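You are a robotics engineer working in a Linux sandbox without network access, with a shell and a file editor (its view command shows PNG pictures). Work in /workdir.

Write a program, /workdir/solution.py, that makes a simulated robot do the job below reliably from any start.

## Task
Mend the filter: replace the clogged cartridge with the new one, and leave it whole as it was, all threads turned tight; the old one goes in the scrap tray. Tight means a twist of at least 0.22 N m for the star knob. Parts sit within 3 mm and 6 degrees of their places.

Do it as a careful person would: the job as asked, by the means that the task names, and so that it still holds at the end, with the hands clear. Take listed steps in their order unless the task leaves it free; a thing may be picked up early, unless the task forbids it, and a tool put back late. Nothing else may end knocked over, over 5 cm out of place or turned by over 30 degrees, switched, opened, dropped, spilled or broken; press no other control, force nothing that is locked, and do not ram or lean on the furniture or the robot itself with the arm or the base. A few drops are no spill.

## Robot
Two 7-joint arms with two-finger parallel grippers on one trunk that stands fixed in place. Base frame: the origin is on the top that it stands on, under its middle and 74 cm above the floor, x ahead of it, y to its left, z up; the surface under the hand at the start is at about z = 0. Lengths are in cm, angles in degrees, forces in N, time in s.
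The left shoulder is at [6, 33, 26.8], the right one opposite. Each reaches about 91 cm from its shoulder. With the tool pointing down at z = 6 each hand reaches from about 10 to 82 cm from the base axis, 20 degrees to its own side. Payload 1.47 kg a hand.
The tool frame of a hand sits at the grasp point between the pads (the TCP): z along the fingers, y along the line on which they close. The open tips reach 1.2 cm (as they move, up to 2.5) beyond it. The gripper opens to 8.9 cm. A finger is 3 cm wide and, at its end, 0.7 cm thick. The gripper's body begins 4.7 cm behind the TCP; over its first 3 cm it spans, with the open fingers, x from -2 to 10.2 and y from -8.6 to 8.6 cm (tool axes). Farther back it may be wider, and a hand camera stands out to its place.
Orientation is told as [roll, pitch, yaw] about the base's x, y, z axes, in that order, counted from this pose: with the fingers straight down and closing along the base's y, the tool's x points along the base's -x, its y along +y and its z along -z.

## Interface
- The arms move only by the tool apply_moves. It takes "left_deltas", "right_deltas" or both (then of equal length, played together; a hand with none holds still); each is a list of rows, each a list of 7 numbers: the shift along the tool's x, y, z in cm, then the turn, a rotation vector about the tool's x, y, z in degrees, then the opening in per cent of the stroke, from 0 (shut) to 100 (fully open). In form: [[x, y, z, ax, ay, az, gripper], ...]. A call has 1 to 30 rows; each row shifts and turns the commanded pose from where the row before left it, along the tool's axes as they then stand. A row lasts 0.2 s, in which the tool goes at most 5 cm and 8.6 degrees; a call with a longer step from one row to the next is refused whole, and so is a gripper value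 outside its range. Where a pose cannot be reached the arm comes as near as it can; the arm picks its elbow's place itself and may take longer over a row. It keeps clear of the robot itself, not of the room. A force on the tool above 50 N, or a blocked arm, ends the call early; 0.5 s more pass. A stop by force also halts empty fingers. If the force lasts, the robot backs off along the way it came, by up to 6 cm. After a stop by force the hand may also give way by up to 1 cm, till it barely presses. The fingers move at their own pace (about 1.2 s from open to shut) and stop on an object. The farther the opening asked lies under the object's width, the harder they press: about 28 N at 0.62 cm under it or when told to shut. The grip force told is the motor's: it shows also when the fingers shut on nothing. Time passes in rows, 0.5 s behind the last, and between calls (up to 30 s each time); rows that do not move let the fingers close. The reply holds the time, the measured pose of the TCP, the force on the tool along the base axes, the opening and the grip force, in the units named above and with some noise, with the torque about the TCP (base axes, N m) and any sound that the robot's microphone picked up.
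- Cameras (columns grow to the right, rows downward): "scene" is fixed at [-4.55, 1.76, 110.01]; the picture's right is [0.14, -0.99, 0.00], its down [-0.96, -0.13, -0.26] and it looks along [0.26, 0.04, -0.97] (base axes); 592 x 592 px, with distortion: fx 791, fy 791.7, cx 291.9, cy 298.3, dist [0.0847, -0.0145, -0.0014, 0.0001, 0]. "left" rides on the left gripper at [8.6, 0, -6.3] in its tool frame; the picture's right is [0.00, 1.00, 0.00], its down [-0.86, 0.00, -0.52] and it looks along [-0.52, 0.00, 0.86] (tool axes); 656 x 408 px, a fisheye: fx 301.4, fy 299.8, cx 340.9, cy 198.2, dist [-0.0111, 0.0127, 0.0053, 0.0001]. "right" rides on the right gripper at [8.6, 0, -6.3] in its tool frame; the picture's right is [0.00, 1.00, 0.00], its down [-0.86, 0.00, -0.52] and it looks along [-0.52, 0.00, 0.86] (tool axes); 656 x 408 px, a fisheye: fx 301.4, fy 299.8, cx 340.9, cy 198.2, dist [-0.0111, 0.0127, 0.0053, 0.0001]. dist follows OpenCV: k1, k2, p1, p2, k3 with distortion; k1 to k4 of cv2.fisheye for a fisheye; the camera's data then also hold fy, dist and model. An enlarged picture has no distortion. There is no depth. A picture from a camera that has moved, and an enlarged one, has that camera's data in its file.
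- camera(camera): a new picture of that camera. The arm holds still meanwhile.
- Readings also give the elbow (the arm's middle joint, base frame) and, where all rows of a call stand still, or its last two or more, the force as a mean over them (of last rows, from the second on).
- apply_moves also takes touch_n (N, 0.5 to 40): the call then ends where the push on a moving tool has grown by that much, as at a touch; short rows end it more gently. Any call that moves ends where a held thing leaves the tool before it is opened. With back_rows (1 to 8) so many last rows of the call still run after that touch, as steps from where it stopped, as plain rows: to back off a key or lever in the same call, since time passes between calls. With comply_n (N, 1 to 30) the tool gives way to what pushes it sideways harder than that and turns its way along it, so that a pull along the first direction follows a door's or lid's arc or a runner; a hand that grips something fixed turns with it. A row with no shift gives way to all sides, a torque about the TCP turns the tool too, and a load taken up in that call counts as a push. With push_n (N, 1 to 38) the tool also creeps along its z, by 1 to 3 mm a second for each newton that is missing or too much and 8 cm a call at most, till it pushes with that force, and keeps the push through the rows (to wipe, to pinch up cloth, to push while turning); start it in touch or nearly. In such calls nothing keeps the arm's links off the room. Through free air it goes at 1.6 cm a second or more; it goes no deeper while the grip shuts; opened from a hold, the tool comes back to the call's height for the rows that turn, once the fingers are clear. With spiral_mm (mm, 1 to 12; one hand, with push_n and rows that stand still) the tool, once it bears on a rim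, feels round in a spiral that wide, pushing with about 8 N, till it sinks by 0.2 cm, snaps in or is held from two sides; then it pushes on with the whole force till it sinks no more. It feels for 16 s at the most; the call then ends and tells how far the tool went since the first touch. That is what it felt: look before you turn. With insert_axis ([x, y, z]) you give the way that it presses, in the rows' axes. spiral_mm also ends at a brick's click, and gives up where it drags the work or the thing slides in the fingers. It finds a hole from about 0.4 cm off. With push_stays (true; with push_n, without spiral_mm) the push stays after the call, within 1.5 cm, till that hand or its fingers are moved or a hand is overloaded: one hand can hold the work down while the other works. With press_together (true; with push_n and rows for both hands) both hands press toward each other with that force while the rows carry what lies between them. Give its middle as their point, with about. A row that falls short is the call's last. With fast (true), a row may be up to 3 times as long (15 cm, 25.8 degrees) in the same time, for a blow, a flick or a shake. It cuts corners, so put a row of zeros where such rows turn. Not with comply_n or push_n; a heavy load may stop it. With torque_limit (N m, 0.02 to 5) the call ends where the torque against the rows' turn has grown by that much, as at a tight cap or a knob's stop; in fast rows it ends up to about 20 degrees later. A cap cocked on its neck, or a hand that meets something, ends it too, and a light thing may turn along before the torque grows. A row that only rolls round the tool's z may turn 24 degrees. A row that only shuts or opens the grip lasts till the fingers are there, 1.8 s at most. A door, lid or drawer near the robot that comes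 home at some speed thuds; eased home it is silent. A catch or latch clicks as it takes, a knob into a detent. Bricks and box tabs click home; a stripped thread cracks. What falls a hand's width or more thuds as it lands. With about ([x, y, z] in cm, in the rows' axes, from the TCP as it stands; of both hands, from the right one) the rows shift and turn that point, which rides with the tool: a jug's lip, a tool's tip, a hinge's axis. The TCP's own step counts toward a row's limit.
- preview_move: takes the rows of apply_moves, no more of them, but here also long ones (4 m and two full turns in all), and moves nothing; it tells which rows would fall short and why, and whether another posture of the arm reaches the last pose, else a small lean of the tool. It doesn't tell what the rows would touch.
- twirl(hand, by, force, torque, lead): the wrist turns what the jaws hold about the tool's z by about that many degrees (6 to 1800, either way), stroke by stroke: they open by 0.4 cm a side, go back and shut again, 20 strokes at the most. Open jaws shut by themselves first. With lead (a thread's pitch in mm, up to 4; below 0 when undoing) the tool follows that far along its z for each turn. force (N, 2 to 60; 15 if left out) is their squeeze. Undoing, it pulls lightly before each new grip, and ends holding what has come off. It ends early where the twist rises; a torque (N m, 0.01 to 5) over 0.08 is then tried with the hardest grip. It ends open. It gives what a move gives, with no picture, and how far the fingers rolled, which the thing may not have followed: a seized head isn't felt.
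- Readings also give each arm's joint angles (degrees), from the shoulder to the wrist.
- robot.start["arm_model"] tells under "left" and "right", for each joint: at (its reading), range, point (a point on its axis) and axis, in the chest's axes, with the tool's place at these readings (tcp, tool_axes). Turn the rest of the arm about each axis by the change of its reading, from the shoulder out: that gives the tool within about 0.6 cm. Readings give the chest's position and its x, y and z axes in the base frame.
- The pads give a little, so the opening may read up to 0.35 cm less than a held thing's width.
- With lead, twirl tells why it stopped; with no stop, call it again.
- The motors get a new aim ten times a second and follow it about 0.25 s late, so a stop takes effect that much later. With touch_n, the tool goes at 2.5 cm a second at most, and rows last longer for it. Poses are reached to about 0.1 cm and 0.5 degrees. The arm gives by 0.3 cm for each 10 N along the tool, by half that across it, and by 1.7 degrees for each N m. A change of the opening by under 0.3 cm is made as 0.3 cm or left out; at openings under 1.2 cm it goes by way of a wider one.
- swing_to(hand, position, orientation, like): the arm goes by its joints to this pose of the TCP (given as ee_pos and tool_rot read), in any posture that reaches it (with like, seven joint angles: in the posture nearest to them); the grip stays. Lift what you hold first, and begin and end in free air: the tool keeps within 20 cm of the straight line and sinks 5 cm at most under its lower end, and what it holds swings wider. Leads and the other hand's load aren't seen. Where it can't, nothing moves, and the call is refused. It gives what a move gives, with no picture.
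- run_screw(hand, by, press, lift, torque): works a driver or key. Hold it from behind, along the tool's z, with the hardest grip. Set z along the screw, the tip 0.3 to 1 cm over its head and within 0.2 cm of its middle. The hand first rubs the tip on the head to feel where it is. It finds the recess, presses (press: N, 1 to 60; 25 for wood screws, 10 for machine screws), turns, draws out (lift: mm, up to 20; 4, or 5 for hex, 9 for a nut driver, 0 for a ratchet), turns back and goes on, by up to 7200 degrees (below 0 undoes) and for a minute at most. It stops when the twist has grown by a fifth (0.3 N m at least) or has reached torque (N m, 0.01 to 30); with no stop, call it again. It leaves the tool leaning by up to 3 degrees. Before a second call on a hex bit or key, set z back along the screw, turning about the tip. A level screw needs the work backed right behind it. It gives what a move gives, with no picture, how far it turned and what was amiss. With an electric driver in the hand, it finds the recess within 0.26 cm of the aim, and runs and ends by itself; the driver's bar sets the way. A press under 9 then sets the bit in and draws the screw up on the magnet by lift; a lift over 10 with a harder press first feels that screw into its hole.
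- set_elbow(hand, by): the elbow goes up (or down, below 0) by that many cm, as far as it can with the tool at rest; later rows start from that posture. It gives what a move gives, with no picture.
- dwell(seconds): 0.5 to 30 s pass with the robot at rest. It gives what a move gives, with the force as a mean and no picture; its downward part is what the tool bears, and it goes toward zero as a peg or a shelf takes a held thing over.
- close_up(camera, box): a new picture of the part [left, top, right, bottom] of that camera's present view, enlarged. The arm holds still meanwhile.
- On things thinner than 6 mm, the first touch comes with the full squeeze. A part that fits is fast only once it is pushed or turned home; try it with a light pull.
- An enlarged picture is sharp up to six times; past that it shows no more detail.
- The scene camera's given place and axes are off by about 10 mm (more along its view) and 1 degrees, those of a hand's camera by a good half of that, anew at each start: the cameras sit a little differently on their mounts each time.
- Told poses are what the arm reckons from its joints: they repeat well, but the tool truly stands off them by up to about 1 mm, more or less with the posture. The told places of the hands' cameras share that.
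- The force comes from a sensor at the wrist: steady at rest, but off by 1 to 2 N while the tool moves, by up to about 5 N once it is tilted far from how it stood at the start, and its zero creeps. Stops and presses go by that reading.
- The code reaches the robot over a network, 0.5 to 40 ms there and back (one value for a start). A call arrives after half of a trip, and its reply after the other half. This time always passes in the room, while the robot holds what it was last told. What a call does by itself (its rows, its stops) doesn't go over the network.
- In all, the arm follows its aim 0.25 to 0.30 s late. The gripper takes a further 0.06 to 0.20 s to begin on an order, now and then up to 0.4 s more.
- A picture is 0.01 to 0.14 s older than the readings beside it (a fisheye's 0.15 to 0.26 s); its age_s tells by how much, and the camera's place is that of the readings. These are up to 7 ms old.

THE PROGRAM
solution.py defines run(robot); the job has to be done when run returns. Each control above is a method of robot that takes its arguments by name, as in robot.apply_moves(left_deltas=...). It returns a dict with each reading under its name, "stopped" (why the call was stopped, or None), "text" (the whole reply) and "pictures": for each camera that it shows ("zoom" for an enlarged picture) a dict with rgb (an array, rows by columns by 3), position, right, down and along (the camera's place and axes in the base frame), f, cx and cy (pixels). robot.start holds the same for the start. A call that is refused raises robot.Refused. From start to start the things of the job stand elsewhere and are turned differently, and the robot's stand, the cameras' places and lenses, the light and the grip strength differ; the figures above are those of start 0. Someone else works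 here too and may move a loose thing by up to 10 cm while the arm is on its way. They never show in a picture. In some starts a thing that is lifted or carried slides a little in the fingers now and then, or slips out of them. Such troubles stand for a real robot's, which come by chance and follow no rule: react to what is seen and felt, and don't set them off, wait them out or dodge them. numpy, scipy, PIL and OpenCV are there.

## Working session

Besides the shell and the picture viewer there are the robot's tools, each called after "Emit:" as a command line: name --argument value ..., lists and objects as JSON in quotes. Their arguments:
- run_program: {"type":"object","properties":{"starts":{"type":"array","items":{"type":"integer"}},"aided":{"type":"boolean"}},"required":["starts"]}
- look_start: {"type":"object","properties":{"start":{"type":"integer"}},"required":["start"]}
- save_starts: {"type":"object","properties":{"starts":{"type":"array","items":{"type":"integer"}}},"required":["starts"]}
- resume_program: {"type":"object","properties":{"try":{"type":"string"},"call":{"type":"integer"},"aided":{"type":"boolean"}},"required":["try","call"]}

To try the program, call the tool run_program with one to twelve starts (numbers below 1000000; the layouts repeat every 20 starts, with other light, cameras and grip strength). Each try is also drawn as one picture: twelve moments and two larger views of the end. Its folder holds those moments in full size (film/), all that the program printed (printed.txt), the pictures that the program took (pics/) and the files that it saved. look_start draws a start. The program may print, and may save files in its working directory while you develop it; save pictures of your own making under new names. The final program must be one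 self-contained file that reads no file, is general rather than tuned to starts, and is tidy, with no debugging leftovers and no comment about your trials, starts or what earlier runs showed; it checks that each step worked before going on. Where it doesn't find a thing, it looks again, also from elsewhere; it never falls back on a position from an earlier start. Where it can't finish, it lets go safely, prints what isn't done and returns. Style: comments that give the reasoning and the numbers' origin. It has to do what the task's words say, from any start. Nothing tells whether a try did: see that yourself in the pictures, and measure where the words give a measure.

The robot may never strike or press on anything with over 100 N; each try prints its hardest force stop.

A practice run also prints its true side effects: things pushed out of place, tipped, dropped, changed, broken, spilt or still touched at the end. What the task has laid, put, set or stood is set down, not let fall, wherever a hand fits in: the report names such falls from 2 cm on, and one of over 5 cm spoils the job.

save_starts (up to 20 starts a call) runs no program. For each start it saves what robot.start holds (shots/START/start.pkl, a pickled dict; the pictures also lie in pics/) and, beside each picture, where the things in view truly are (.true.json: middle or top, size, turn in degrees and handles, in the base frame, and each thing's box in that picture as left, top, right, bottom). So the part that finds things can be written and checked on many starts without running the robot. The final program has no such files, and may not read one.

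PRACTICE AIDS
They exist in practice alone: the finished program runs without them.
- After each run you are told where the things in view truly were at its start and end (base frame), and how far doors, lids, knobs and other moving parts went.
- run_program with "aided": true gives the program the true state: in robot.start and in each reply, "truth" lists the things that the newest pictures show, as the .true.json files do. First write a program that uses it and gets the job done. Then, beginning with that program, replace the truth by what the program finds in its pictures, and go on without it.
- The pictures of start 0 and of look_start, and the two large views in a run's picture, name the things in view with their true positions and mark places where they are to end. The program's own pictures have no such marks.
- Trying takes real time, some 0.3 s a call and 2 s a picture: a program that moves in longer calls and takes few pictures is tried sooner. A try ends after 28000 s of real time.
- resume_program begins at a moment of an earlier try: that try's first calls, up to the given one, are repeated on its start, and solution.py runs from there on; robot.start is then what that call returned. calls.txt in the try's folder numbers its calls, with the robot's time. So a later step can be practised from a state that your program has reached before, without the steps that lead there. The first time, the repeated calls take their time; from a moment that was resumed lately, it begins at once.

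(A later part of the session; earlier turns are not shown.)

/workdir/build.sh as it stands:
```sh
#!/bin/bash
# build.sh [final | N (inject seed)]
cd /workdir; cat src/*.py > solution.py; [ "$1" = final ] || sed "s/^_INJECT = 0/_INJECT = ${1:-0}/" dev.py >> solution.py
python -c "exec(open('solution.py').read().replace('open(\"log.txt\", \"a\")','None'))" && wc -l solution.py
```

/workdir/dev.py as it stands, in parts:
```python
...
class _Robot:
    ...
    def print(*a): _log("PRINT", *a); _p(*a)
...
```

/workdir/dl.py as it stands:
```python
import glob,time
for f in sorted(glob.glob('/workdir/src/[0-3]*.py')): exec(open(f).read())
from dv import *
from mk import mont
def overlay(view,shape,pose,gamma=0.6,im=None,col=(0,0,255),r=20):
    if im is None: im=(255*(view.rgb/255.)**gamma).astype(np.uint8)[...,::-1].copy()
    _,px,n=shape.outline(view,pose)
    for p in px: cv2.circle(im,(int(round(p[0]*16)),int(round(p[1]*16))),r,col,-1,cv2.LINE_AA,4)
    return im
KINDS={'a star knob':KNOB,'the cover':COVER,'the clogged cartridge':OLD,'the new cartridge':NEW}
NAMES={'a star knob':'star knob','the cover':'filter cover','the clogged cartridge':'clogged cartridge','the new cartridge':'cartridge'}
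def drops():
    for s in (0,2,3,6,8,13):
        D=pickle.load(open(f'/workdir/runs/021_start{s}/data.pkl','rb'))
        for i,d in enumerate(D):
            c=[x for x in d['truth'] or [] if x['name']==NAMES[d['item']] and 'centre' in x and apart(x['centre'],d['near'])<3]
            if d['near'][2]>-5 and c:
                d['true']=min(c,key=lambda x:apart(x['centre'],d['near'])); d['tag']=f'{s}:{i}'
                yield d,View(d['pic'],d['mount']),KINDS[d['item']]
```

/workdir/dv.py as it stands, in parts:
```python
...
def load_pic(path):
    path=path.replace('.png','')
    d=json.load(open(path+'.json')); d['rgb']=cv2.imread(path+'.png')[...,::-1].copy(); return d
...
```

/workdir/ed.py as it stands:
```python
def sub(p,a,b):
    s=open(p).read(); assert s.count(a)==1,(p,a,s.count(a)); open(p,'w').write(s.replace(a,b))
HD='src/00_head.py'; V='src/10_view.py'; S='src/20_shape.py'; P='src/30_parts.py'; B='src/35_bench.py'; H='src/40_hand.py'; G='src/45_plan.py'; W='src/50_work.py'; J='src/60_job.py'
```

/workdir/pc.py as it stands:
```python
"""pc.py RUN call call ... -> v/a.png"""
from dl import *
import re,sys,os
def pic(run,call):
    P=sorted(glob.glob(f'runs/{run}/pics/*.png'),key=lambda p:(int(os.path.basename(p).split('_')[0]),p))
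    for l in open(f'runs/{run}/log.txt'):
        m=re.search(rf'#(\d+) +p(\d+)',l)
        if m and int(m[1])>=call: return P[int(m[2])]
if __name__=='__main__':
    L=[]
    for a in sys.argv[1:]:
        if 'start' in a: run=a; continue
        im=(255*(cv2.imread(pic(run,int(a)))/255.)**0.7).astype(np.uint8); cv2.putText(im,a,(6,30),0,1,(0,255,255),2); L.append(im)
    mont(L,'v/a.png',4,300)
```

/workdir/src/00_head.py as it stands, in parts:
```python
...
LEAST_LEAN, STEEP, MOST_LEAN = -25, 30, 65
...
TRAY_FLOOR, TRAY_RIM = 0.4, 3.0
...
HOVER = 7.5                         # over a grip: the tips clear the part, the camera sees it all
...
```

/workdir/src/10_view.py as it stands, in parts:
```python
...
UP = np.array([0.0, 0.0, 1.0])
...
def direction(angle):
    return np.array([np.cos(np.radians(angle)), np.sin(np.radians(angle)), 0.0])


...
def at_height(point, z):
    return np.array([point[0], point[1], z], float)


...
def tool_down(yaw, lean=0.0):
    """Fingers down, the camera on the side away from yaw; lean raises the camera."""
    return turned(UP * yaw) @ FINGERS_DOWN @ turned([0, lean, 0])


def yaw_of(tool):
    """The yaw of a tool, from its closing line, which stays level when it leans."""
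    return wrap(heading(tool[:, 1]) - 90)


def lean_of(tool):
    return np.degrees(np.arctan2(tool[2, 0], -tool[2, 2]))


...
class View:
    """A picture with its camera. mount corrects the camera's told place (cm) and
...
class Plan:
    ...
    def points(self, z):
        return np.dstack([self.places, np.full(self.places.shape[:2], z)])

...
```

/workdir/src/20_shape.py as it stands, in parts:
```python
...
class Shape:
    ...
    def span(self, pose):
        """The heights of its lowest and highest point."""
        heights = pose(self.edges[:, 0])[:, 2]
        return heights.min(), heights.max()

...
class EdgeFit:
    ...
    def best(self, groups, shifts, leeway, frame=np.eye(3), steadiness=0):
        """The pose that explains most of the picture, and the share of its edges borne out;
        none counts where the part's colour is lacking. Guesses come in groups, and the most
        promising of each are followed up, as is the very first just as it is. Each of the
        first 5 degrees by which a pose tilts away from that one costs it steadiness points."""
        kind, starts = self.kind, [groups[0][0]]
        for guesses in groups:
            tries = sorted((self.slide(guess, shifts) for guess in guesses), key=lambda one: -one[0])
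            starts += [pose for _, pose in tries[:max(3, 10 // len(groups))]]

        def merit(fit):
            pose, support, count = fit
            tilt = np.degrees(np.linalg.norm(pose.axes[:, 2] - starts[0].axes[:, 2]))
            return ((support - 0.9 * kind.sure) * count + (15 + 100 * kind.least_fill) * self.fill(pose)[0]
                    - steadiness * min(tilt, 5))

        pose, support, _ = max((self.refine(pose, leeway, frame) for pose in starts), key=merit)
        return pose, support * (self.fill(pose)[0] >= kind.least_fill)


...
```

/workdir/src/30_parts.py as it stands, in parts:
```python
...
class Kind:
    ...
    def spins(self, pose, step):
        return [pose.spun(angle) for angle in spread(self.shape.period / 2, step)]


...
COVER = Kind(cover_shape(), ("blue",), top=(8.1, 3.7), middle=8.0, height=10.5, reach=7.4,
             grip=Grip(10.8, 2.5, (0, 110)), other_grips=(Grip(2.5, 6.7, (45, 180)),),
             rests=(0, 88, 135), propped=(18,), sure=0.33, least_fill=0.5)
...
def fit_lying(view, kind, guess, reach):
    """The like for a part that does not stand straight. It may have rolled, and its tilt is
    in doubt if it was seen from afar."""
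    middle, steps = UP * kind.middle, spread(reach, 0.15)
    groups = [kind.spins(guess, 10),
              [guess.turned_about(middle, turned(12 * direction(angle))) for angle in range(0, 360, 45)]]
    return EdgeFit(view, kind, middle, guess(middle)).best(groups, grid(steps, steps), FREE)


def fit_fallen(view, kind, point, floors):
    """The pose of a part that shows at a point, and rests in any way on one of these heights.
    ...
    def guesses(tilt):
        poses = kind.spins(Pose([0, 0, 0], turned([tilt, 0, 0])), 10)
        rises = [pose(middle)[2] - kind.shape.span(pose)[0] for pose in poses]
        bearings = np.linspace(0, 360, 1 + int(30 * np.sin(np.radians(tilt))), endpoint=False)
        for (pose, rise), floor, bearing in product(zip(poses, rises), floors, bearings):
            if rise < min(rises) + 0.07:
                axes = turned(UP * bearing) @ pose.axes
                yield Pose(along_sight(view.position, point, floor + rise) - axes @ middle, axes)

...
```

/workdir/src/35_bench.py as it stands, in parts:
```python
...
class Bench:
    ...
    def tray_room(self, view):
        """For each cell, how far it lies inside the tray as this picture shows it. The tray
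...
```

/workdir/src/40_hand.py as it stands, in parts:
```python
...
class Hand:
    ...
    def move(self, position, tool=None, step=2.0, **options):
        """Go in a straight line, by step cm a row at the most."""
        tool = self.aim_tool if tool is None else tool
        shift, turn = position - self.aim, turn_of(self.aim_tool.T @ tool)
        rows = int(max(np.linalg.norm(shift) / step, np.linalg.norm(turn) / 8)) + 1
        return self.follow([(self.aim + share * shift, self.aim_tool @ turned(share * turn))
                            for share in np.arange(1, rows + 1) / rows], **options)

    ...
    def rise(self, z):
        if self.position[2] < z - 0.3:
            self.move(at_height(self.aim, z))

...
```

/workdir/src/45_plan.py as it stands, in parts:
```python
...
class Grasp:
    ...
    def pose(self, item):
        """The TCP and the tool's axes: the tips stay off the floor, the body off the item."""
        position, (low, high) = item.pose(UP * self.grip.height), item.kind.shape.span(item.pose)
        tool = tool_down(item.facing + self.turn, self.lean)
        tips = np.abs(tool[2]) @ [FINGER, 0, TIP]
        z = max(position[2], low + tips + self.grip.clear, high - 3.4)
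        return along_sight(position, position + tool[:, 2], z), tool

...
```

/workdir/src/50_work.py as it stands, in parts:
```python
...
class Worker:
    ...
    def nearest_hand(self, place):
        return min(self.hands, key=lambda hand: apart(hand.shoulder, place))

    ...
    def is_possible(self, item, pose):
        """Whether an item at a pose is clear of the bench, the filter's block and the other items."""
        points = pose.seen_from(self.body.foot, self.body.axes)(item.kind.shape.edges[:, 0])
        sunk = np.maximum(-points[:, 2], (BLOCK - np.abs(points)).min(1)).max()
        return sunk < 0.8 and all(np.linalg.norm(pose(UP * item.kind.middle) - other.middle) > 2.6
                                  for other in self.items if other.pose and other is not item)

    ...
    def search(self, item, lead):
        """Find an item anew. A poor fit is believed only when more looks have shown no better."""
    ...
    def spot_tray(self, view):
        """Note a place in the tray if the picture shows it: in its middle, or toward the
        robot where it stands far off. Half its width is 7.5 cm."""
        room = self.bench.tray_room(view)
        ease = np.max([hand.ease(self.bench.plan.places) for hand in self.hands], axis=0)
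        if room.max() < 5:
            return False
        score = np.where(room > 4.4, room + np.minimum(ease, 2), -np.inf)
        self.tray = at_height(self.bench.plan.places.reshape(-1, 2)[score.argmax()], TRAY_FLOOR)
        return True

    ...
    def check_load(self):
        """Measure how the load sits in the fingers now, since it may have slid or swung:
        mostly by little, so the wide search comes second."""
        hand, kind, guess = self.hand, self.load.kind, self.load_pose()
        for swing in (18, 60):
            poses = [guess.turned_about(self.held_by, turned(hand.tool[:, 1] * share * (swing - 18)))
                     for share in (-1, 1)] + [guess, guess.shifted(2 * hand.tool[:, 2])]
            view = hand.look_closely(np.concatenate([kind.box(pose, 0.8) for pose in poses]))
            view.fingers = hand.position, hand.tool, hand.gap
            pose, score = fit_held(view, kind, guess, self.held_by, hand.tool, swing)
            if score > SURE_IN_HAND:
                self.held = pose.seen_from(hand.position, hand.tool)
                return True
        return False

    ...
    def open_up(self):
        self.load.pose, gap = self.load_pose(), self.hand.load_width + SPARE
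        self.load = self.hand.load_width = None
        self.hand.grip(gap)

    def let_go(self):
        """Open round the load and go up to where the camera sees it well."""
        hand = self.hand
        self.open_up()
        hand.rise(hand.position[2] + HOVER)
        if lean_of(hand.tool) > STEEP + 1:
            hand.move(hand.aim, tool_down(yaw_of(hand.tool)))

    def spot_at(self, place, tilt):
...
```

```bash
cd /workdir && cat tl tf.py; ./tl 036_start106 340 430 60
```

```text
#!/bin/bash
# tl RUN from to [lines]
/workdir/lg $1 400 | cut -c8- | awk -F'#' -v a=$2 -v b=$3 '$2+0>=a && $2+0<=b' | grep -vE "${5:-elbow|^#[0-9]+ +p[0-9]+ +(fh|pick\(|set_aside\(|set_down\(|lower\(|let_go\()}" | sed 's/choose_grasp(.*) -> G/cg /; s/free_spot(.*) -> S/free /; s/fit_fallen(\(\[[^]]*\]\), (\([^)]*\))) ->/ff\1/; s/fit_standing([^)]*) ->/fs/; s/close_on(.*) ->/close/; s/ p[0-9]* / /; s/  */ /g' | cut -c1-135 | head -${4:-50}
"""tf.py RUN SIDE KIND calls: redo the logged fit_fallen"""
from pc import *
def redo(run,side,kind,calls,show=True):
    st=pickle.load(open(sorted(glob.glob(f'runs/{run}/state_*.pkl'),key=lambda f:int(f.split('_')[-1][:-4]))[-1],'rb'))
    log=open(f'runs/{run}/log.txt').read().split('\n'); L=[]
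    for c in calls:
        v=View(load_pic(pic(run,c)),st['mount'].get(side,np.zeros(6)))
        l=[l for l in log if re.search(rf'#{c} .*fit_fallen',l)][-1]
        m=re.search(r'fit_fallen\((\[.*?\]), \((.*?)\)\)',l); t=time.time()
        p,s=fit_fallen(v,kind,np.array(eval(m[1])),eval('['+m[2]+']'))
        print(run[-3:],c,round(s,2),p.foot.round(2),'tilt',round(p.tilt),'ear',round(np.degrees(np.arcsin(p.axes[2,0]))),'low',round(kind.shape.span(p)[0],2),f'{time.time()-t:.1f}s', l.split('TRUE')[-1])
        L.append(overlay(v,kind.shape,p,r=25))
    return L
if __name__=='__main__':
    mont(redo(sys.argv[1],sys.argv[2],eval(sys.argv[3]),list(map(int,sys.argv[4:]))),'v/a.png',5,380)
#344 fs (P[29.0, 12.0, 3.0] spin 50, 0.81) 
#344 is_seated(new, 0, 3.00) -> True 
#344 fit_part(cover, 2.40, 10.90)
#344 cg (left h10.8 turn 180 lean 0) 
#350 fd(18.30, 0.50) -> False [31.19, 41.96, 18.31] gap 4.9
#352 fs (P[31.09, 42.01, 0.0] spin 20, 0.74) 
#357 fd(10.80, 0.50) -> False [31.13, 42.0, 10.75] gap 4.9
#359 fs (P[31.08, 42.06, 0.0] spin 20, 0.66) 
#366 close True 
#366 fit_load(0, 2.40, 10.90)
#367 STOP apply_moves stopped in row 6 (left hand): the held thing left the tool; the commanded pose is now the measured one
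#367 !! fit_load Slipped 
#369 search(cover, [31.07, 42.06, 23.25])
#375 fl (P[32.52, 35.74, 3.4] tilt 88.6 spin -79, 0.45) TRUE filter off [0.01, -0.11, -0.08] tilt 88
#375 ff[35.4, 29.6, 8.1] (P[32.52, 35.74, 3.4] tilt 88.6 spin -79, 0.45) TRUE filter off [0.01, -0.11, -0.08] tilt 88
#380 fl (P[32.57, 35.79, 3.5] tilt 89.5 spin -79, 0.51) TRUE filter off [0.09, -0.06, -0.06] tilt 88
#380 ff[33.0, 29.6, 8.1] (P[32.57, 35.79, 3.5] tilt 89.5 spin -79, 0.51) TRUE filter off [0.09, -0.06, -0.06] tilt 88
#387 fl (P[32.48, 35.88, 3.88] tilt 91.0 spin -79, 0.55) TRUE filter off [-0.0, 0.03, 0.19] tilt 88
#387 ff[36.6, 29.2, 8.1] (P[32.48, 35.88, 3.88] tilt 91.0 spin -79, 0.55) TRUE filter off [-0.0, 0.03, 0.19] tilt 88
#393 fl (P[32.39, 35.95, 3.14] tilt 87.9 spin -79, 0.56) TRUE filter off [-0.07, 0.11, -0.27] tilt 88
#393 ff[35.0, 26.0, 8.1] (P[32.39, 35.95, 3.14] tilt 87.9 spin -79, 0.56) TRUE filter off [-0.07, 0.11, -0.27] tilt 88
#395 fl (P[29.53, 71.52, 8.21] tilt 135.6 spin 38, 0.25) TRUE filter off [-1.07, 43.08, 0.86] tilt 88
#395 ff[36.6, 64.0, 8.1] (P[29.53, 71.52, 8.21] tilt 135.6 spin 38, 0.25) TRUE filter off [-1.07, 43.08, 0.86] tilt 88
#397 fl (P[62.13, 73.93, 2.71] tilt 88.0 spin 174, 0.34) TRUE star k off [14.01, 46.81, 1.39] tilt 65
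#397 ff[49.0, 64.0, 8.1] (P[62.13, 73.93, 2.71] tilt 88.0 spin 174, 0.34) TRUE star k off [14.01, 46.81, 1.39] tilt 65
#408 fl (P[32.42, 35.9, 3.33] tilt 87.9 spin -78, 0.53) TRUE filter off [-0.01, 0.06, -0.08] tilt 88
#408 ff[33.0, 26.0, 8.1] (P[32.42, 35.9, 3.33] tilt 87.9 spin -78, 0.53) TRUE filter off [-0.01, 0.06, -0.08] tilt 88
#410 fl (P[20.03, 73.12, 7.94] tilt 134.9 spin 40, 0.16) TRUE filter off [-10.63, 44.82, 0.63] tilt 88
#410 ff[25.8, 65.2, 8.1] (P[20.03, 73.12, 7.94] tilt 134.9 spin 40, 0.16) TRUE filter off [-10.63, 44.82, 0.63] tilt 88
#412 fl (P[45.53, 71.61, 7.35] tilt 130.9 spin 114, 0.26) TRUE filter off [10.43, 44.54, 0.31] tilt 88
#412 ff[39.0, 65.6, 8.1] (P[45.53, 71.61, 7.35] tilt 130.9 spin 114, 0.26) TRUE filter off [10.43, 44.54, 0.31] tilt 88
#417 fl (P[32.1, 35.92, 3.02] tilt 87.4 spin -78, 0.56) TRUE filter off [-0.34, 0.09, -0.34] tilt 88
#417 ff[37.8, 26.4, 8.1] (P[32.1, 35.92, 3.02] tilt 87.4 spin -78, 0.56) TRUE filter off [-0.34, 0.09, -0.34] tilt 88
#417 cg (left h2.5 turn 180 lean -25) 
#422 fd(11.18, 0.50) -> False [32.72, 33.27, 11.13] gap 8.13
#424 fl (P[32.48, 35.81, 3.3] tilt 87.6 spin -78, 0.60) TRUE filter off [0.02, -0.03, -0.08] tilt 88
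#430 fd(3.93, 0.20) -> True [33.1, 33.22, 4.28] gap 8.13
```

```bash
cd /workdir && ls runs/036_start106/state_* && python -c "
import pickle,numpy as np
s=pickle.load(open('runs/036_start106/state_369.pkl','rb'))
for p in s['items']: print(p[0].round(2))
"; ./tl 036_start106 430 900 130 'elbow|^#[0-9]+ +p[0-9]+ +(fl|pick\(|set_aside\(|set_down\(|lower\(|let_go\()'
```

```text
runs/036_start106/state_1004.pkl
runs/036_start106/state_122.pkl
runs/036_start106/state_161.pkl
runs/036_start106/state_204.pkl
runs/036_start106/state_249.pkl
runs/036_start106/state_303.pkl
runs/036_start106/state_323.pkl
runs/036_start106/state_344.pkl
runs/036_start106/state_366.pkl
runs/036_start106/state_369.pkl
runs/036_start106/state_417.pkl
runs/036_start106/state_435.pkl
runs/036_start106/state_462.pkl
runs/036_start106/state_469.pkl
runs/036_start106/state_486.pkl
runs/036_start106/state_515.pkl
runs/036_start106/state_522.pkl
runs/036_start106/state_541.pkl
runs/036_start106/state_590.pkl
runs/036_start106/state_609.pkl
runs/036_start106/state_616.pkl
runs/036_start106/state_656.pkl
runs/036_start106/state_688.pkl
runs/036_start106/state_711.pkl
runs/036_start106/state_717.pkl
runs/036_start106/state_736.pkl
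runs/036_start106/state_756.pkl
runs/036_start106/state_776.pkl
runs/036_start106/state_804.pkl
runs/036_start106/state_811.pkl
runs/036_start106/state_845.pkl
runs/036_start106/state_863.pkl
runs/036_start106/state_888.pkl
runs/036_start106/state_895.pkl
runs/036_start106/state_914.pkl
runs/036_start106/state_938.pkl
runs/036_start106/state_958.pkl
runs/036_start106/state_985.pkl
[31.08 42.06  0.  ]
[ 17.07 -13.93   0.4 ]
[29. 12.  3.]
[35.95 28.    0.  ]
[30.97 -5.99  0.  ]
#430 fd(3.93, 0.20) -> True [33.1, 33.22, 4.28] gap 8.13
#435 close True 
#435 fit_load(0, 2.40, 10.90)
#437 fh 0.78 
#437 check_load() -> True held P[-2.28, -0.11, 1.47] tilt 114.6 spin 0 lean 65.4 gap 6.84
#437 free ([57.0, 46.0, 0.0] yaw -166 tilt 0 most 65) 
#447 fh 0.80 
#447 check_load() -> True held P[-2.28, -0.03, 1.52] tilt 114.7 spin 0 lean 65.3 gap 6.84
#450 fd(5.73, 0.50) -> False [56.56, 45.92, 5.67] gap 6.84
#452 fh 0.78 
#452 check_load() -> True held P[-2.3, -0.04, 1.5] tilt 114.4 spin 0 lean 65.6 gap 6.84
#454 fd(2.16, 0.20) -> True [56.57, 45.89, 2.78] gap 6.84
#456 fh 0.76 
#456 check_load() -> True held P[-2.29, -0.05, 1.49] tilt 114.4 spin 0 lean 65.6 gap 6.84
#456 lower -> 0.04 
#462 fs (P[55.95, 45.2, 0.0] spin 98, 0.00) 
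#462 search(cover, [57.0, 46.0, 0.0])
#469 ff[69.8, 43.2, 8.1] (P[79.78, 44.18, 2.76] tilt 85.3 spin 162, 0.59) TRUE filter off [0.11, -0.08, -0.31] tilt 87
#469 set_down -> True 
#469 set_aside -> False 
#469 fit_load -> False 
#469 cg (left h10.8 turn 180 lean -25) 
#476 fd(11.20, 0.50) -> False [69.5, 47.61, 11.17] gap 3.91
#481 fd(3.79, 0.20) -> False [69.67, 47.59, 3.76] gap 3.91
#486 close True 
#486 fit_load(0, 2.40, 10.90)
#488 fh 0.00 
#490 fh 0.49 
#490 check_load() -> True held P[-5.7, -0.05, 9.13] tilt 161.8 spin 103 lean 18.2 gap 2.39
#490 free ([49.0, 34.0, 0.0] yaw -179 tilt 0 most 30) 
#499 fh 0.44 
#499 check_load() -> True held P[-8.06, -0.03, 7.75] tilt 141.4 spin 0 lean 38.6 gap 2.39
#501 fd(14.24, 0.50) -> False [51.28, 34.06, 14.12] gap 2.39
#503 fh 0.69 
#503 check_load() -> True held P[-9.56, -0.03, 5.17] tilt 118.9 spin 0 lean 61.1 gap 2.39
#508 fd(10.38, 0.20) -> True [51.98, 34.0, 11.0] gap 2.39
#510 fh 0.55 
#510 check_load() -> True held P[-9.51, 0.01, 5.18] tilt 119.2 spin 0 lean 60.8 gap 2.39
#510 lower -> 0.07 
#515 fs (P[47.65, 35.07, 0.0] spin -51, 0.00) 
#515 search(cover, [49.0, 34.0, 0.0])
#522 ff[54.2, 32.4, 8.1] (P[45.45, 31.91, 3.18] tilt 89.4 spin 2, 0.57) TRUE filter off [-0.1, -0.23, -0.37] tilt 88
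#522 set_down -> True 
#522 set_aside -> False 
#522 fit_load -> False 
#522 cg (left h10.8 turn 180 lean -25) 
#528 fd(11.06, 0.50) -> False [56.34, 32.3, 11.13] gap 3.91
#536 fd(3.66, 0.20) -> False [56.32, 32.53, 3.62] gap 3.91
#541 close True 
#541 fit_load(0, 2.40, 10.90)
#543 fh 0.41 
#543 check_load() -> True held P[-9.95, -0.08, 2.6] tilt 98.3 spin 0 lean 81.7 gap 2.43
#543 free ([49.0, 34.0, 0.0] yaw -179 tilt 88 most 30) 
#552 fh 0.47 
#552 check_load() -> True held P[-9.91, -0.08, 4.22] tilt 109.8 spin 0 lean 70.2 gap 2.43
#554 fd(7.43, 0.50) -> False [54.45, 33.96, 7.54] gap 2.43
#556 fh 0.00 
#558 fh 0.39 
#558 check_load() -> True held P[-9.34, -0.02, 0.76] tilt 87.1 spin 0 lean 92.9 gap 2.43
#560 fd(4.40, 0.20) -> False [52.92, 34.09, 4.49] gap 2.39
#562 fh 0.00 
#564 fh 0.45 
#564 check_load() -> True held P[-11.01, 0.02, 1.18] tilt 93.9 spin 0 lean 86.1 gap 2.39
#564 lower -> inf 
#564 set_down -> False 
#564 free ([31.0, 42.0, 0.0] yaw -160 tilt 88 most 30) 
#573 fh 0.50 
#573 check_load() -> True held P[-10.95, 0.01, 0.63] tilt 90.4 spin 0 lean 89.6 gap 2.39
#576 fd(7.39, 0.50) -> False [36.24, 43.88, 7.34] gap 2.39
#578 fh 0.00 
#580 fh 0.00 
#580 check_load() -> False held P[-10.95, 0.01, 0.63] tilt 90.4 spin 0 lean 89.6 gap 2.39
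#583 fd(3.79, 0.20) -> True [36.2, 43.91, 4.15] gap 2.39
#585 fh 0.48 
#585 check_load() -> True held P[-11.06, 0.04, 1.13] tilt 93.5 spin 0 lean 86.5 gap 2.39
#585 lower -> -0.65 
#590 set_down -> True 
#590 set_aside -> False 
#590 fit_load -> False 
#590 cg (left h10.8 turn 180 lean -25) 
#596 fd(11.38, 0.50) -> False [36.41, 43.9, 11.37] gap 3.91
#604 fd(3.95, 0.20) -> False [36.21, 43.86, 3.99] gap 3.91
#609 close True 
#609 fit_load(0, 2.40, 10.90)
#611 fh 0.00 
#613 fh 0.50 
#613 check_load() -> True held P[-5.4, -0.09, 9.59] tilt 164.0 spin 78 lean 16.0 gap 2.43
#613 free ([49.0, 34.0, 0.0] yaw -179 tilt 0 most 30) 
#614 STOP apply_moves stopped in row 5 (left hand): the held thing left the tool; the commanded pose is now the measured one
#614 !! set_aside Slipped 
#614 !! fit_load Slipped 
#616 search(cover, [36.27, 43.91, 14.99])
#622 ff[34.2, 45.2, 8.1] (P[26.75, 44.14, 8.27] tilt 133.6 spin 8, 0.44) TRUE filter off [0.41, 0.29, 1.05] tilt 88
#624 ff[51.8, 0.0, 8.1] (P[46.66, 2.67, 3.67] tilt 87.0 spin -56, 0.21) TRUE star k off [18.68, 4.21, 2.44] tilt 0
#629 ff[33.0, 45.6, 8.1] (P[25.0, 43.61, 3.44] tilt 89.7 spin 10, 0.45) TRUE filter off [0.07, 0.1, -0.13] tilt 88
#636 ff[33.4, 44.0, 8.1] (P[25.05, 42.99, 3.84] tilt 92.3 spin 14, 0.58) TRUE filter off [0.04, -0.13, 0.03] tilt 88
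#642 ff[34.2, 40.4, 8.1] (P[25.05, 42.8, 3.72] tilt 91.5 spin 16, 0.42) TRUE filter off [-0.01, -0.13, -0.02] tilt 88
#644 ff[36.6, 64.0, 8.1] (P[29.54, 71.64, 8.19] tilt 136.2 spin 39, 0.24) TRUE filter off [2.28, 29.51, 0.8] tilt 88
#646 ff[49.0, 64.0, 8.1] (P[61.95, 72.69, 3.4] tilt 88.1 spin 172, 0.34) TRUE filter off [26.66, 29.04, -0.03] tilt 88
#656 ff[32.6, 41.2, 8.1] (P[25.24, 43.84, 2.85] tilt 88.9 spin 14, 0.41) TRUE filter off [0.24, 0.67, -0.64] tilt 88
#656 cg (left h2.5 turn 180 lean 0) 
#661 fd(14.78, 0.50) -> False [28.57, 44.42, 14.81] gap 8.13
#666 fd(6.92, 0.20) -> False [28.03, 44.19, 6.85] gap 8.13
#674 close False 
#674 cg (left h2.5 turn 180 lean -15) 
#679 fd(14.42, 0.50) -> False [28.25, 44.16, 14.43] gap 8.17
#684 fd(6.62, 0.20) -> False [28.51, 44.36, 6.67] gap 8.17
#688 close True 
#688 fit_load(0, 2.40, 10.90)
#690 fh 0.33 
#692 fh 0.35 
#692 check_load() -> True held P[-0.85, 0.07, -2.23] tilt 41.1 spin 0 lean 138.9 gap 6.5
#692 free ([57.0, 46.0, 0.0] yaw -166 tilt 88 most 65) 
#700 fh 0.37 
#700 check_load() -> True held P[1.26, 0.08, -3.9] tilt 24.6 spin 0 lean 155.4 gap 6.5
#703 fd(3.96, 0.50) -> False [54.76, 45.5, 4.06] gap 6.42
#705 fh 0.32 
#707 fh 0.38 
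#707 check_load() -> True held P[2.66, -0.07, -4.71] tilt 13.6 spin 96 lean 166.4 gap 6.42
#709 STOP apply_moves stopped in row 2 (left hand): the held thing left the tool; the commanded pose is now the measured one
#709 !! lower Slipped 
#709 !! set_down Slipped 
#709 !! set_aside Slipped 
#709 !! fit_load Slipped 
#711 search(cover, [54.89, 45.31, 2.49])
#717 ff[61.0, 46.8, 8.1] (P[60.87, 46.73, 0.01] tilt 0.3 spin 81, 0.83) TRUE filter off [0.06, -0.14, -0.04] tilt 0
#717 cg (left h10.8 turn 0 lean 0) 
#721 fd(18.31, 0.50) -> False [60.86, 46.88, 18.32] gap 4.83
#723 fs (P[60.87, 46.81, 0.0] spin -99, 0.78) 
#727 fd(10.80, 0.50) -> False [60.86, 46.8, 10.77] gap 4.83
```

```bash
cd /workdir && cat > e1.py <<'EOF'
from ed import *
sub(S,'''        promising of each are followed up, as is the very first just as it is. Each of the
        first 5 degrees by which a pose tilts away from that one costs it steadiness points."""''',
'''        promising of each are followed up, as is the very first just as it is. Each of the
        first 5 degrees by which a pose tilts away from that one costs it steadiness points,
        and so does sinking into the bench."""''')
sub(S,'''                    - steadiness * min(tilt, 5))''','''                    - steadiness * min(tilt, 5) - 20 * max(0, -0.6 - self.shape.span(pose)[0]))''')
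sub(P,'''    groups = [kind.spins(guess, 10),
''','''    groups = [[guess] + [pose for pose in kind.spins(guess, 10)[1:] if kind.shape.span(pose)[0] > -1],
''')
sub(W,'''        """Whether an item at a pose is clear of the bench, the filter's block and the other items."""''',
'''        """Whether an item at a pose is clear of the bench and the filter's block, and is not
        another item mistaken for it. Nothing else has the cover's colour."""''')
sub(W,'''        return sunk < 0.8 and all(np.linalg.norm(pose(UP * item.kind.middle) - other.middle) > 2.6
                                  for other in self.items if other.pose and other is not item)''',
'''        others = [other.middle for other in self.items if other.pose and other is not item]
        return sunk < 0.8 and (item.kind is COVER or all(
            np.linalg.norm(pose(UP * item.kind.middle) - other) > 2.6 for other in others))''')
# tray
sub(W,'''        """Note a place in the tray if the picture shows it: in its middle, or toward the
        robot where it stands far off. Half its width is 7.5 cm."""
        room = self.bench.tray_room(view)
        ease = np.max([hand.ease(self.bench.plan.places) for hand in self.hands], axis=0)
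        if room.max() < 5:
            return False
        score = np.where(room > 4.4, room + np.minimum(ease, 2), -np.inf)
        self.tray = at_height(self.bench.plan.places.reshape(-1, 2)[score.argmax()], TRAY_FLOOR)
        return True''',
'''        """Note a place in the tray if the picture shows it: its middle, unless that is hard to
        reach for the nearer arm. Half its width is 7.5 cm."""
        room, places = self.bench.tray_room(view), self.bench.plan.places
        if room.max() < 5:
            return False
        hand = self.nearest_hand(places.reshape(-1, 2)[room.argmax()])
        score = np.where(room > 3.6, room + 3 * np.minimum(hand.ease(places), 1.5), -np.inf)
        self.tray = at_height(places.reshape(-1, 2)[score.argmax()], TRAY_FLOOR)
        return True''')
sub(W,'''        """Open round the load and go up to where the camera sees it well."""
        hand = self.hand
        self.open_up()
        hand.rise(hand.position[2] + HOVER)
        if lean_of(hand.tool) > STEEP + 1:
            hand.move(hand.aim, tool_down(yaw_of(hand.tool)))
''','''        """Open round the load and go up to where the camera sees it well. From a steep lean the
        fingers first draw back along their own line, as the load may be wider above them."""
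        hand, item = self.hand, self.load
        self.open_up()
        position, tool, yaw = hand.aim, hand.aim_tool, yaw_of(hand.aim_tool)
        if lean_of(tool) > STEEP + 1:
            above = at_height(item.middle, item.kind.shape.span(item.pose)[1] + HOVER)
            hand.move(position - 8 * tool[:, 2], tool_down(yaw, lean_of(tool) - 10), step=1.0)
            hand.rise(above[2])
            hand.move(above, tool_down(yaw))
        else:
            hand.rise(position[2] + HOVER)
''')
sub(W,'''        for swing in (18, 60):''','''        for swing in (18, 84):''')
EOF
python e1.py && ./build.sh && python tf.py 036_start106 left COVER 375 380 393 622 629 636 642 656 522 469
```

```text
1860 solution.py
106 375 0.45 [32.52 35.74  3.39] tilt 89 ear 7 low -0.14 9.8s  filter off [0.01, -0.11, -0.08] tilt 88
106 380 0.51 [32.57 35.79  3.5 ] tilt 90 ear 11 low -0.14 9.0s  filter off [0.09, -0.06, -0.06] tilt 88
106 393 0.56 [32.39 35.95  3.14] tilt 88 ear 11 low -0.29 9.3s  filter off [-0.07, 0.11, -0.27] tilt 88
106 622 0.44 [26.75 44.14  8.27] tilt 134 ear 0 low 0.11 9.2s  filter off [0.41, 0.29, 1.05] tilt 88
106 629 0.41 [25.15 43.55  2.25] tilt 82 ear 24 low -1.06 9.6s  filter off [0.07, 0.1, -0.13] tilt 88
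106 636 0.27 [24.59 43.85  5.2 ] tilt 97 ear 2 low 0.52 10.0s  filter off [0.04, -0.13, 0.03] tilt 88
106 642 0.42 [24.97 42.95  3.63] tilt 91 ear -21 low -0.24 8.9s  filter off [-0.01, -0.13, -0.02] tilt 88
106 656 0.41 [25.24 43.83  2.86] tilt 89 ear -5 low -0.69 9.5s  filter off [0.24, 0.67, -0.64] tilt 88
106 522 0.57 [45.45 31.91  3.18] tilt 89 ear 7 low -0.44 9.7s  filter off [-0.1, -0.23, -0.37] tilt 88
106 469 0.58 [79.78 44.18  2.76] tilt 85 ear -17 low -0.58 9.6s  filter off [0.11, -0.08, -0.31] tilt 87
```

View /workdir/v/a.png

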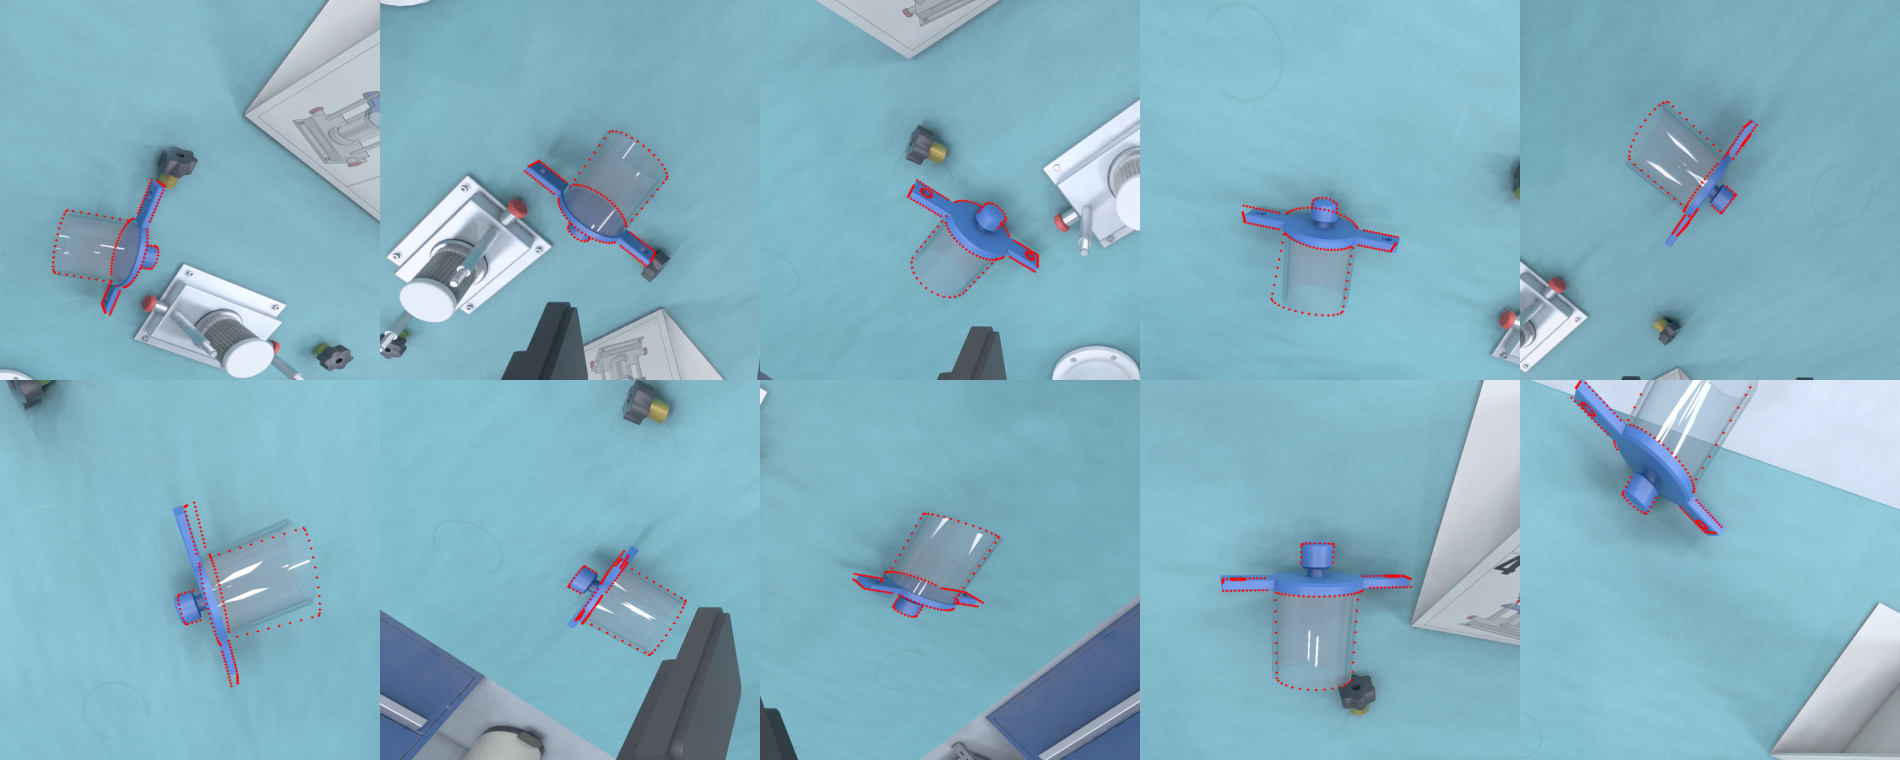

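```bash
cd /workdir && cat pc.py; nproc; grep -lE "fit_fallen\(\[[^]]*8\.1\]" runs/03*/log.txt runs/02*/log.txt | while read f; do echo $f $(grep -E "fit_fallen\(\[[^]]*8\.1\]" $f | grep -c "TRUE filter"); done
```

```text
"""pc.py RUN call call ... -> v/a.png"""
from dl import *
import re,sys,os
def pic(run,call):
    P=sorted(glob.glob(f'runs/{run}/pics/*.png'),key=lambda p:(int(os.path.basename(p).split('_')[0]),p))
    for l in open(f'runs/{run}/log.txt'):
        m=re.search(rf'#(\d+) +p(\d+)',l)
        if m and int(m[1])>=call: return P[int(m[2])]
if __name__=='__main__':
    L=[]
    for a in sys.argv[1:]:
        if 'start' in a: run=a; continue
        im=(255*(cv2.imread(pic(run,int(a)))/255.)**0.7).astype(np.uint8); cv2.putText(im,a,(6,30),0,1,(0,255,255),2); L.append(im)
    mont(L,'v/a.png',4,300)
2
runs/030_start9/log.txt 3
runs/031_start6/log.txt 1
runs/032_start12/log.txt 1
runs/032_start8/log.txt 1
runs/035_start1/log.txt 1
runs/035_start14/log.txt 2
runs/035_start16/log.txt 1
runs/035_start17/log.txt 2
runs/036_start100/log.txt 0
runs/036_start103/log.txt 2
runs/036_start104/log.txt 1
runs/036_start106/log.txt 19
runs/036_start110/log.txt 1
runs/026_start0/log.txt 1
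```

```bash
cd /workdir && cat > tc.py <<'EOF'
"""redo all logged cover fit_fallen that had the cover near; report error vs truth"""
from pc import *
import json
from multiprocessing import Pool
cases=[]
for f in sorted(glob.glob('runs/03*/log.txt')):
    run=f.split('/')[1]
    for l in open(f):
        m=re.search(r'#(\d+) .*fit_fallen\((\[[^]]*8\.1\]), \((.*?)\)\) -> \(P(\[.*?\]) tilt ([\d.]+) spin (-?\d+), ([\d.]+)\) TRUE filter off (\[.*?\]) tilt (\d+)',l)
        if m and np.linalg.norm(eval(m[8]))<4: cases.append((run,int(m[1]),eval(m[2]),eval('['+m[3]+']'),eval(m[4]),float(m[5]),float(m[6]),float(m[7]),eval(m[8]),int(m[9])))
def go(c):
    run,call,pt,fl,foot,tilt,spin,sc,off,tt=c
    S=sorted(glob.glob(f'runs/{run}/state_*.pkl'),key=lambda f:int(f.split('_')[-1][:-4]))
    st=pickle.load(open(S[-1],'rb')); P=load_pic(pic(run,call))
    side='left' if P['position'][1]>st['bodies'].get('left',st['bodies'].get('right'))[0][1]*0-2 else 'right'
    v=View(P,st['mount'][side]); t=time.time()
    p,s=fit_fallen(v,COVER,np.array(pt),fl)
    ax=direction(spin)*np.sin(np.radians(tilt))+UP*np.cos(np.radians(tilt)); true=np.array(foot)+5.25*ax-off
    print(run,call,side,'was',sc,round(tilt),'now',round(s,2),'tilt',round(p.tilt),'/',tt,'ear',round(np.degrees(np.arcsin(p.axes[2,0]))),'off',(p(UP*5.25)-true).round(1),f'{time.time()-t:.0f}s',flush=True)
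if __name__=='__main__':
    with Pool(2) as p: p.map(go,cases,1)
EOF
cat > e2.py <<'EOF'
from ed import *
sub(P,'''        bearings = np.linspace(0, 360, 1 + int(30 * np.sin(np.radians(tilt))), endpoint=False)''',
'''        bearings = np.linspace(0, 360, 1 + int((18 + 6 * kind.reach) * np.sin(np.radians(tilt))), endpoint=False)''')
EOF
python e2.py && ./build.sh && OMP_NUM_THREADS=1 python tc.py
```

```text
1860 solution.py
030_start9 617 left was 0.26 136 now 0.26 tilt 136 / 135 ear 10 off [0.3 0.  0.1] 16s
030_start9 623 left was 0.49 136 now 0.49 tilt 137 / 135 ear 7 off [0.1 0.  0.2] 20s
030_start9 699 left was 0.7 1 now 0.7 tilt 1 / 0 ear 0 off [-0.1 -0.  -0. ] 19s
032_start12 444 left was 0.68 1 now 0.68 tilt 1 / 0 ear -1 off [-0.1  0.3 -0.1] 18s
031_start6 335 left was 0.72 1 now 0.73 tilt 1 / 0 ear 1 off [-0.1 -0.  -0.2] 52s
035_start1 425 left was 0.65 1 now 0.65 tilt 1 / 0 ear 0 off [-1.7 -1.1 -0.5] 17s
032_start8 551 left was 0.78 1 now 0.79 tilt 1 / 0 ear 0 off [-0.1 -0.2 -0. ] 51s
035_start14 540 left was 0.75 1 now 0.75 tilt 1 / 0 ear 0 off [-0.2 -0.1 -0.1] 18s
035_start14 855 left was 0.76 1 now 0.76 tilt 1 / 0 ear 0 off [-0.2 -0.1 -0.1] 19s
035_start17 383 right was 0.68 1 now 0.68 tilt 1 / 0 ear 1 off [-0.3  0.  -0. ] 20s
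035_start16 557 left was 0.67 34 now 0.67 tilt 34 / 35 ear -10 off [-0.1  0.1 -0.3] 56s
036_start103 251 left was 0.5 89 now 0.5 tilt 89 / 88 ear 11 off [ 0.   0.1 -0.1] 19s
035_start17 425 left was 0.78 2 now 0.76 tilt 1 / 0 ear 1 off [-1.2 -0.1  0.9] 55s
036_start103 305 left was 0.52 89 now 0.53 tilt 88 / 88 ear -15 off [-0.   0.  -0.4] 18s
036_start104 554 left was 0.7 2 now 0.7 tilt 1 / 0 ear -1 off [-0.2  0.  -0.1] 17s
036_start106 375 left was 0.45 89 now 0.48 tilt 90 / 88 ear 9 off [-0.  -0.2 -0.2] 17s
036_start106 380 left was 0.51 90 now 0.51 tilt 90 / 88 ear 11 off [ 0.1 -0.1 -0.1] 18s
036_start106 387 left was 0.55 91 now 0.53 tilt 91 / 88 ear 8 off [-0.   0.   0.1] 19s
036_start106 393 left was 0.56 88 now 0.56 tilt 88 / 88 ear 11 off [-0.   0.1 -0.3] 16s
036_start106 408 left was 0.53 88 now 0.53 tilt 88 / 88 ear 11 off [-0.   0.1 -0.1] 16s
036_start106 417 left was 0.56 87 now 0.56 tilt 88 / 88 ear 11 off [-0.3  0.1 -0.3] 17s
036_start106 469 left was 0.59 85 now 0.65 tilt 86 / 87 ear -11 off [ 0.  -0.2 -0.1] 18s
036_start106 522 left was 0.57 89 now 0.58 tilt 88 / 88 ear 13 off [ 0.1 -0.1  0.1] 20s
036_start106 622 left was 0.44 134 now 0.53 tilt 88 / 88 ear -11 off [ 0.1 -0.1 -0.2] 19s
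036_start106 629 left was 0.45 90 now 0.57 tilt 90 / 88 ear 4 off [ 0.2 -0.1  0.4] 19s
036_start106 636 left was 0.58 92 now 0.57 tilt 93 / 88 ear 1 off [ 0.  -0.   0.3] 20s
036_start106 642 left was 0.42 92 now 0.45 tilt 89 / 88 ear -16 off [ 0.1 -0.5  0.5] 20s
036_start106 656 left was 0.41 89 now 0.48 tilt 91 / 88 ear -9 off [ 0.2  0.7 -0.5] 19s
036_start106 717 left was 0.83 0 now 0.83 tilt 0 / 0 ear 0 off [ 0.  -0.1 -0. ] 20s
036_start110 350 left was 0.75 1 now 0.75 tilt 1 / 0 ear 0 off [-0.1 -0.  -0.1] 19s
```

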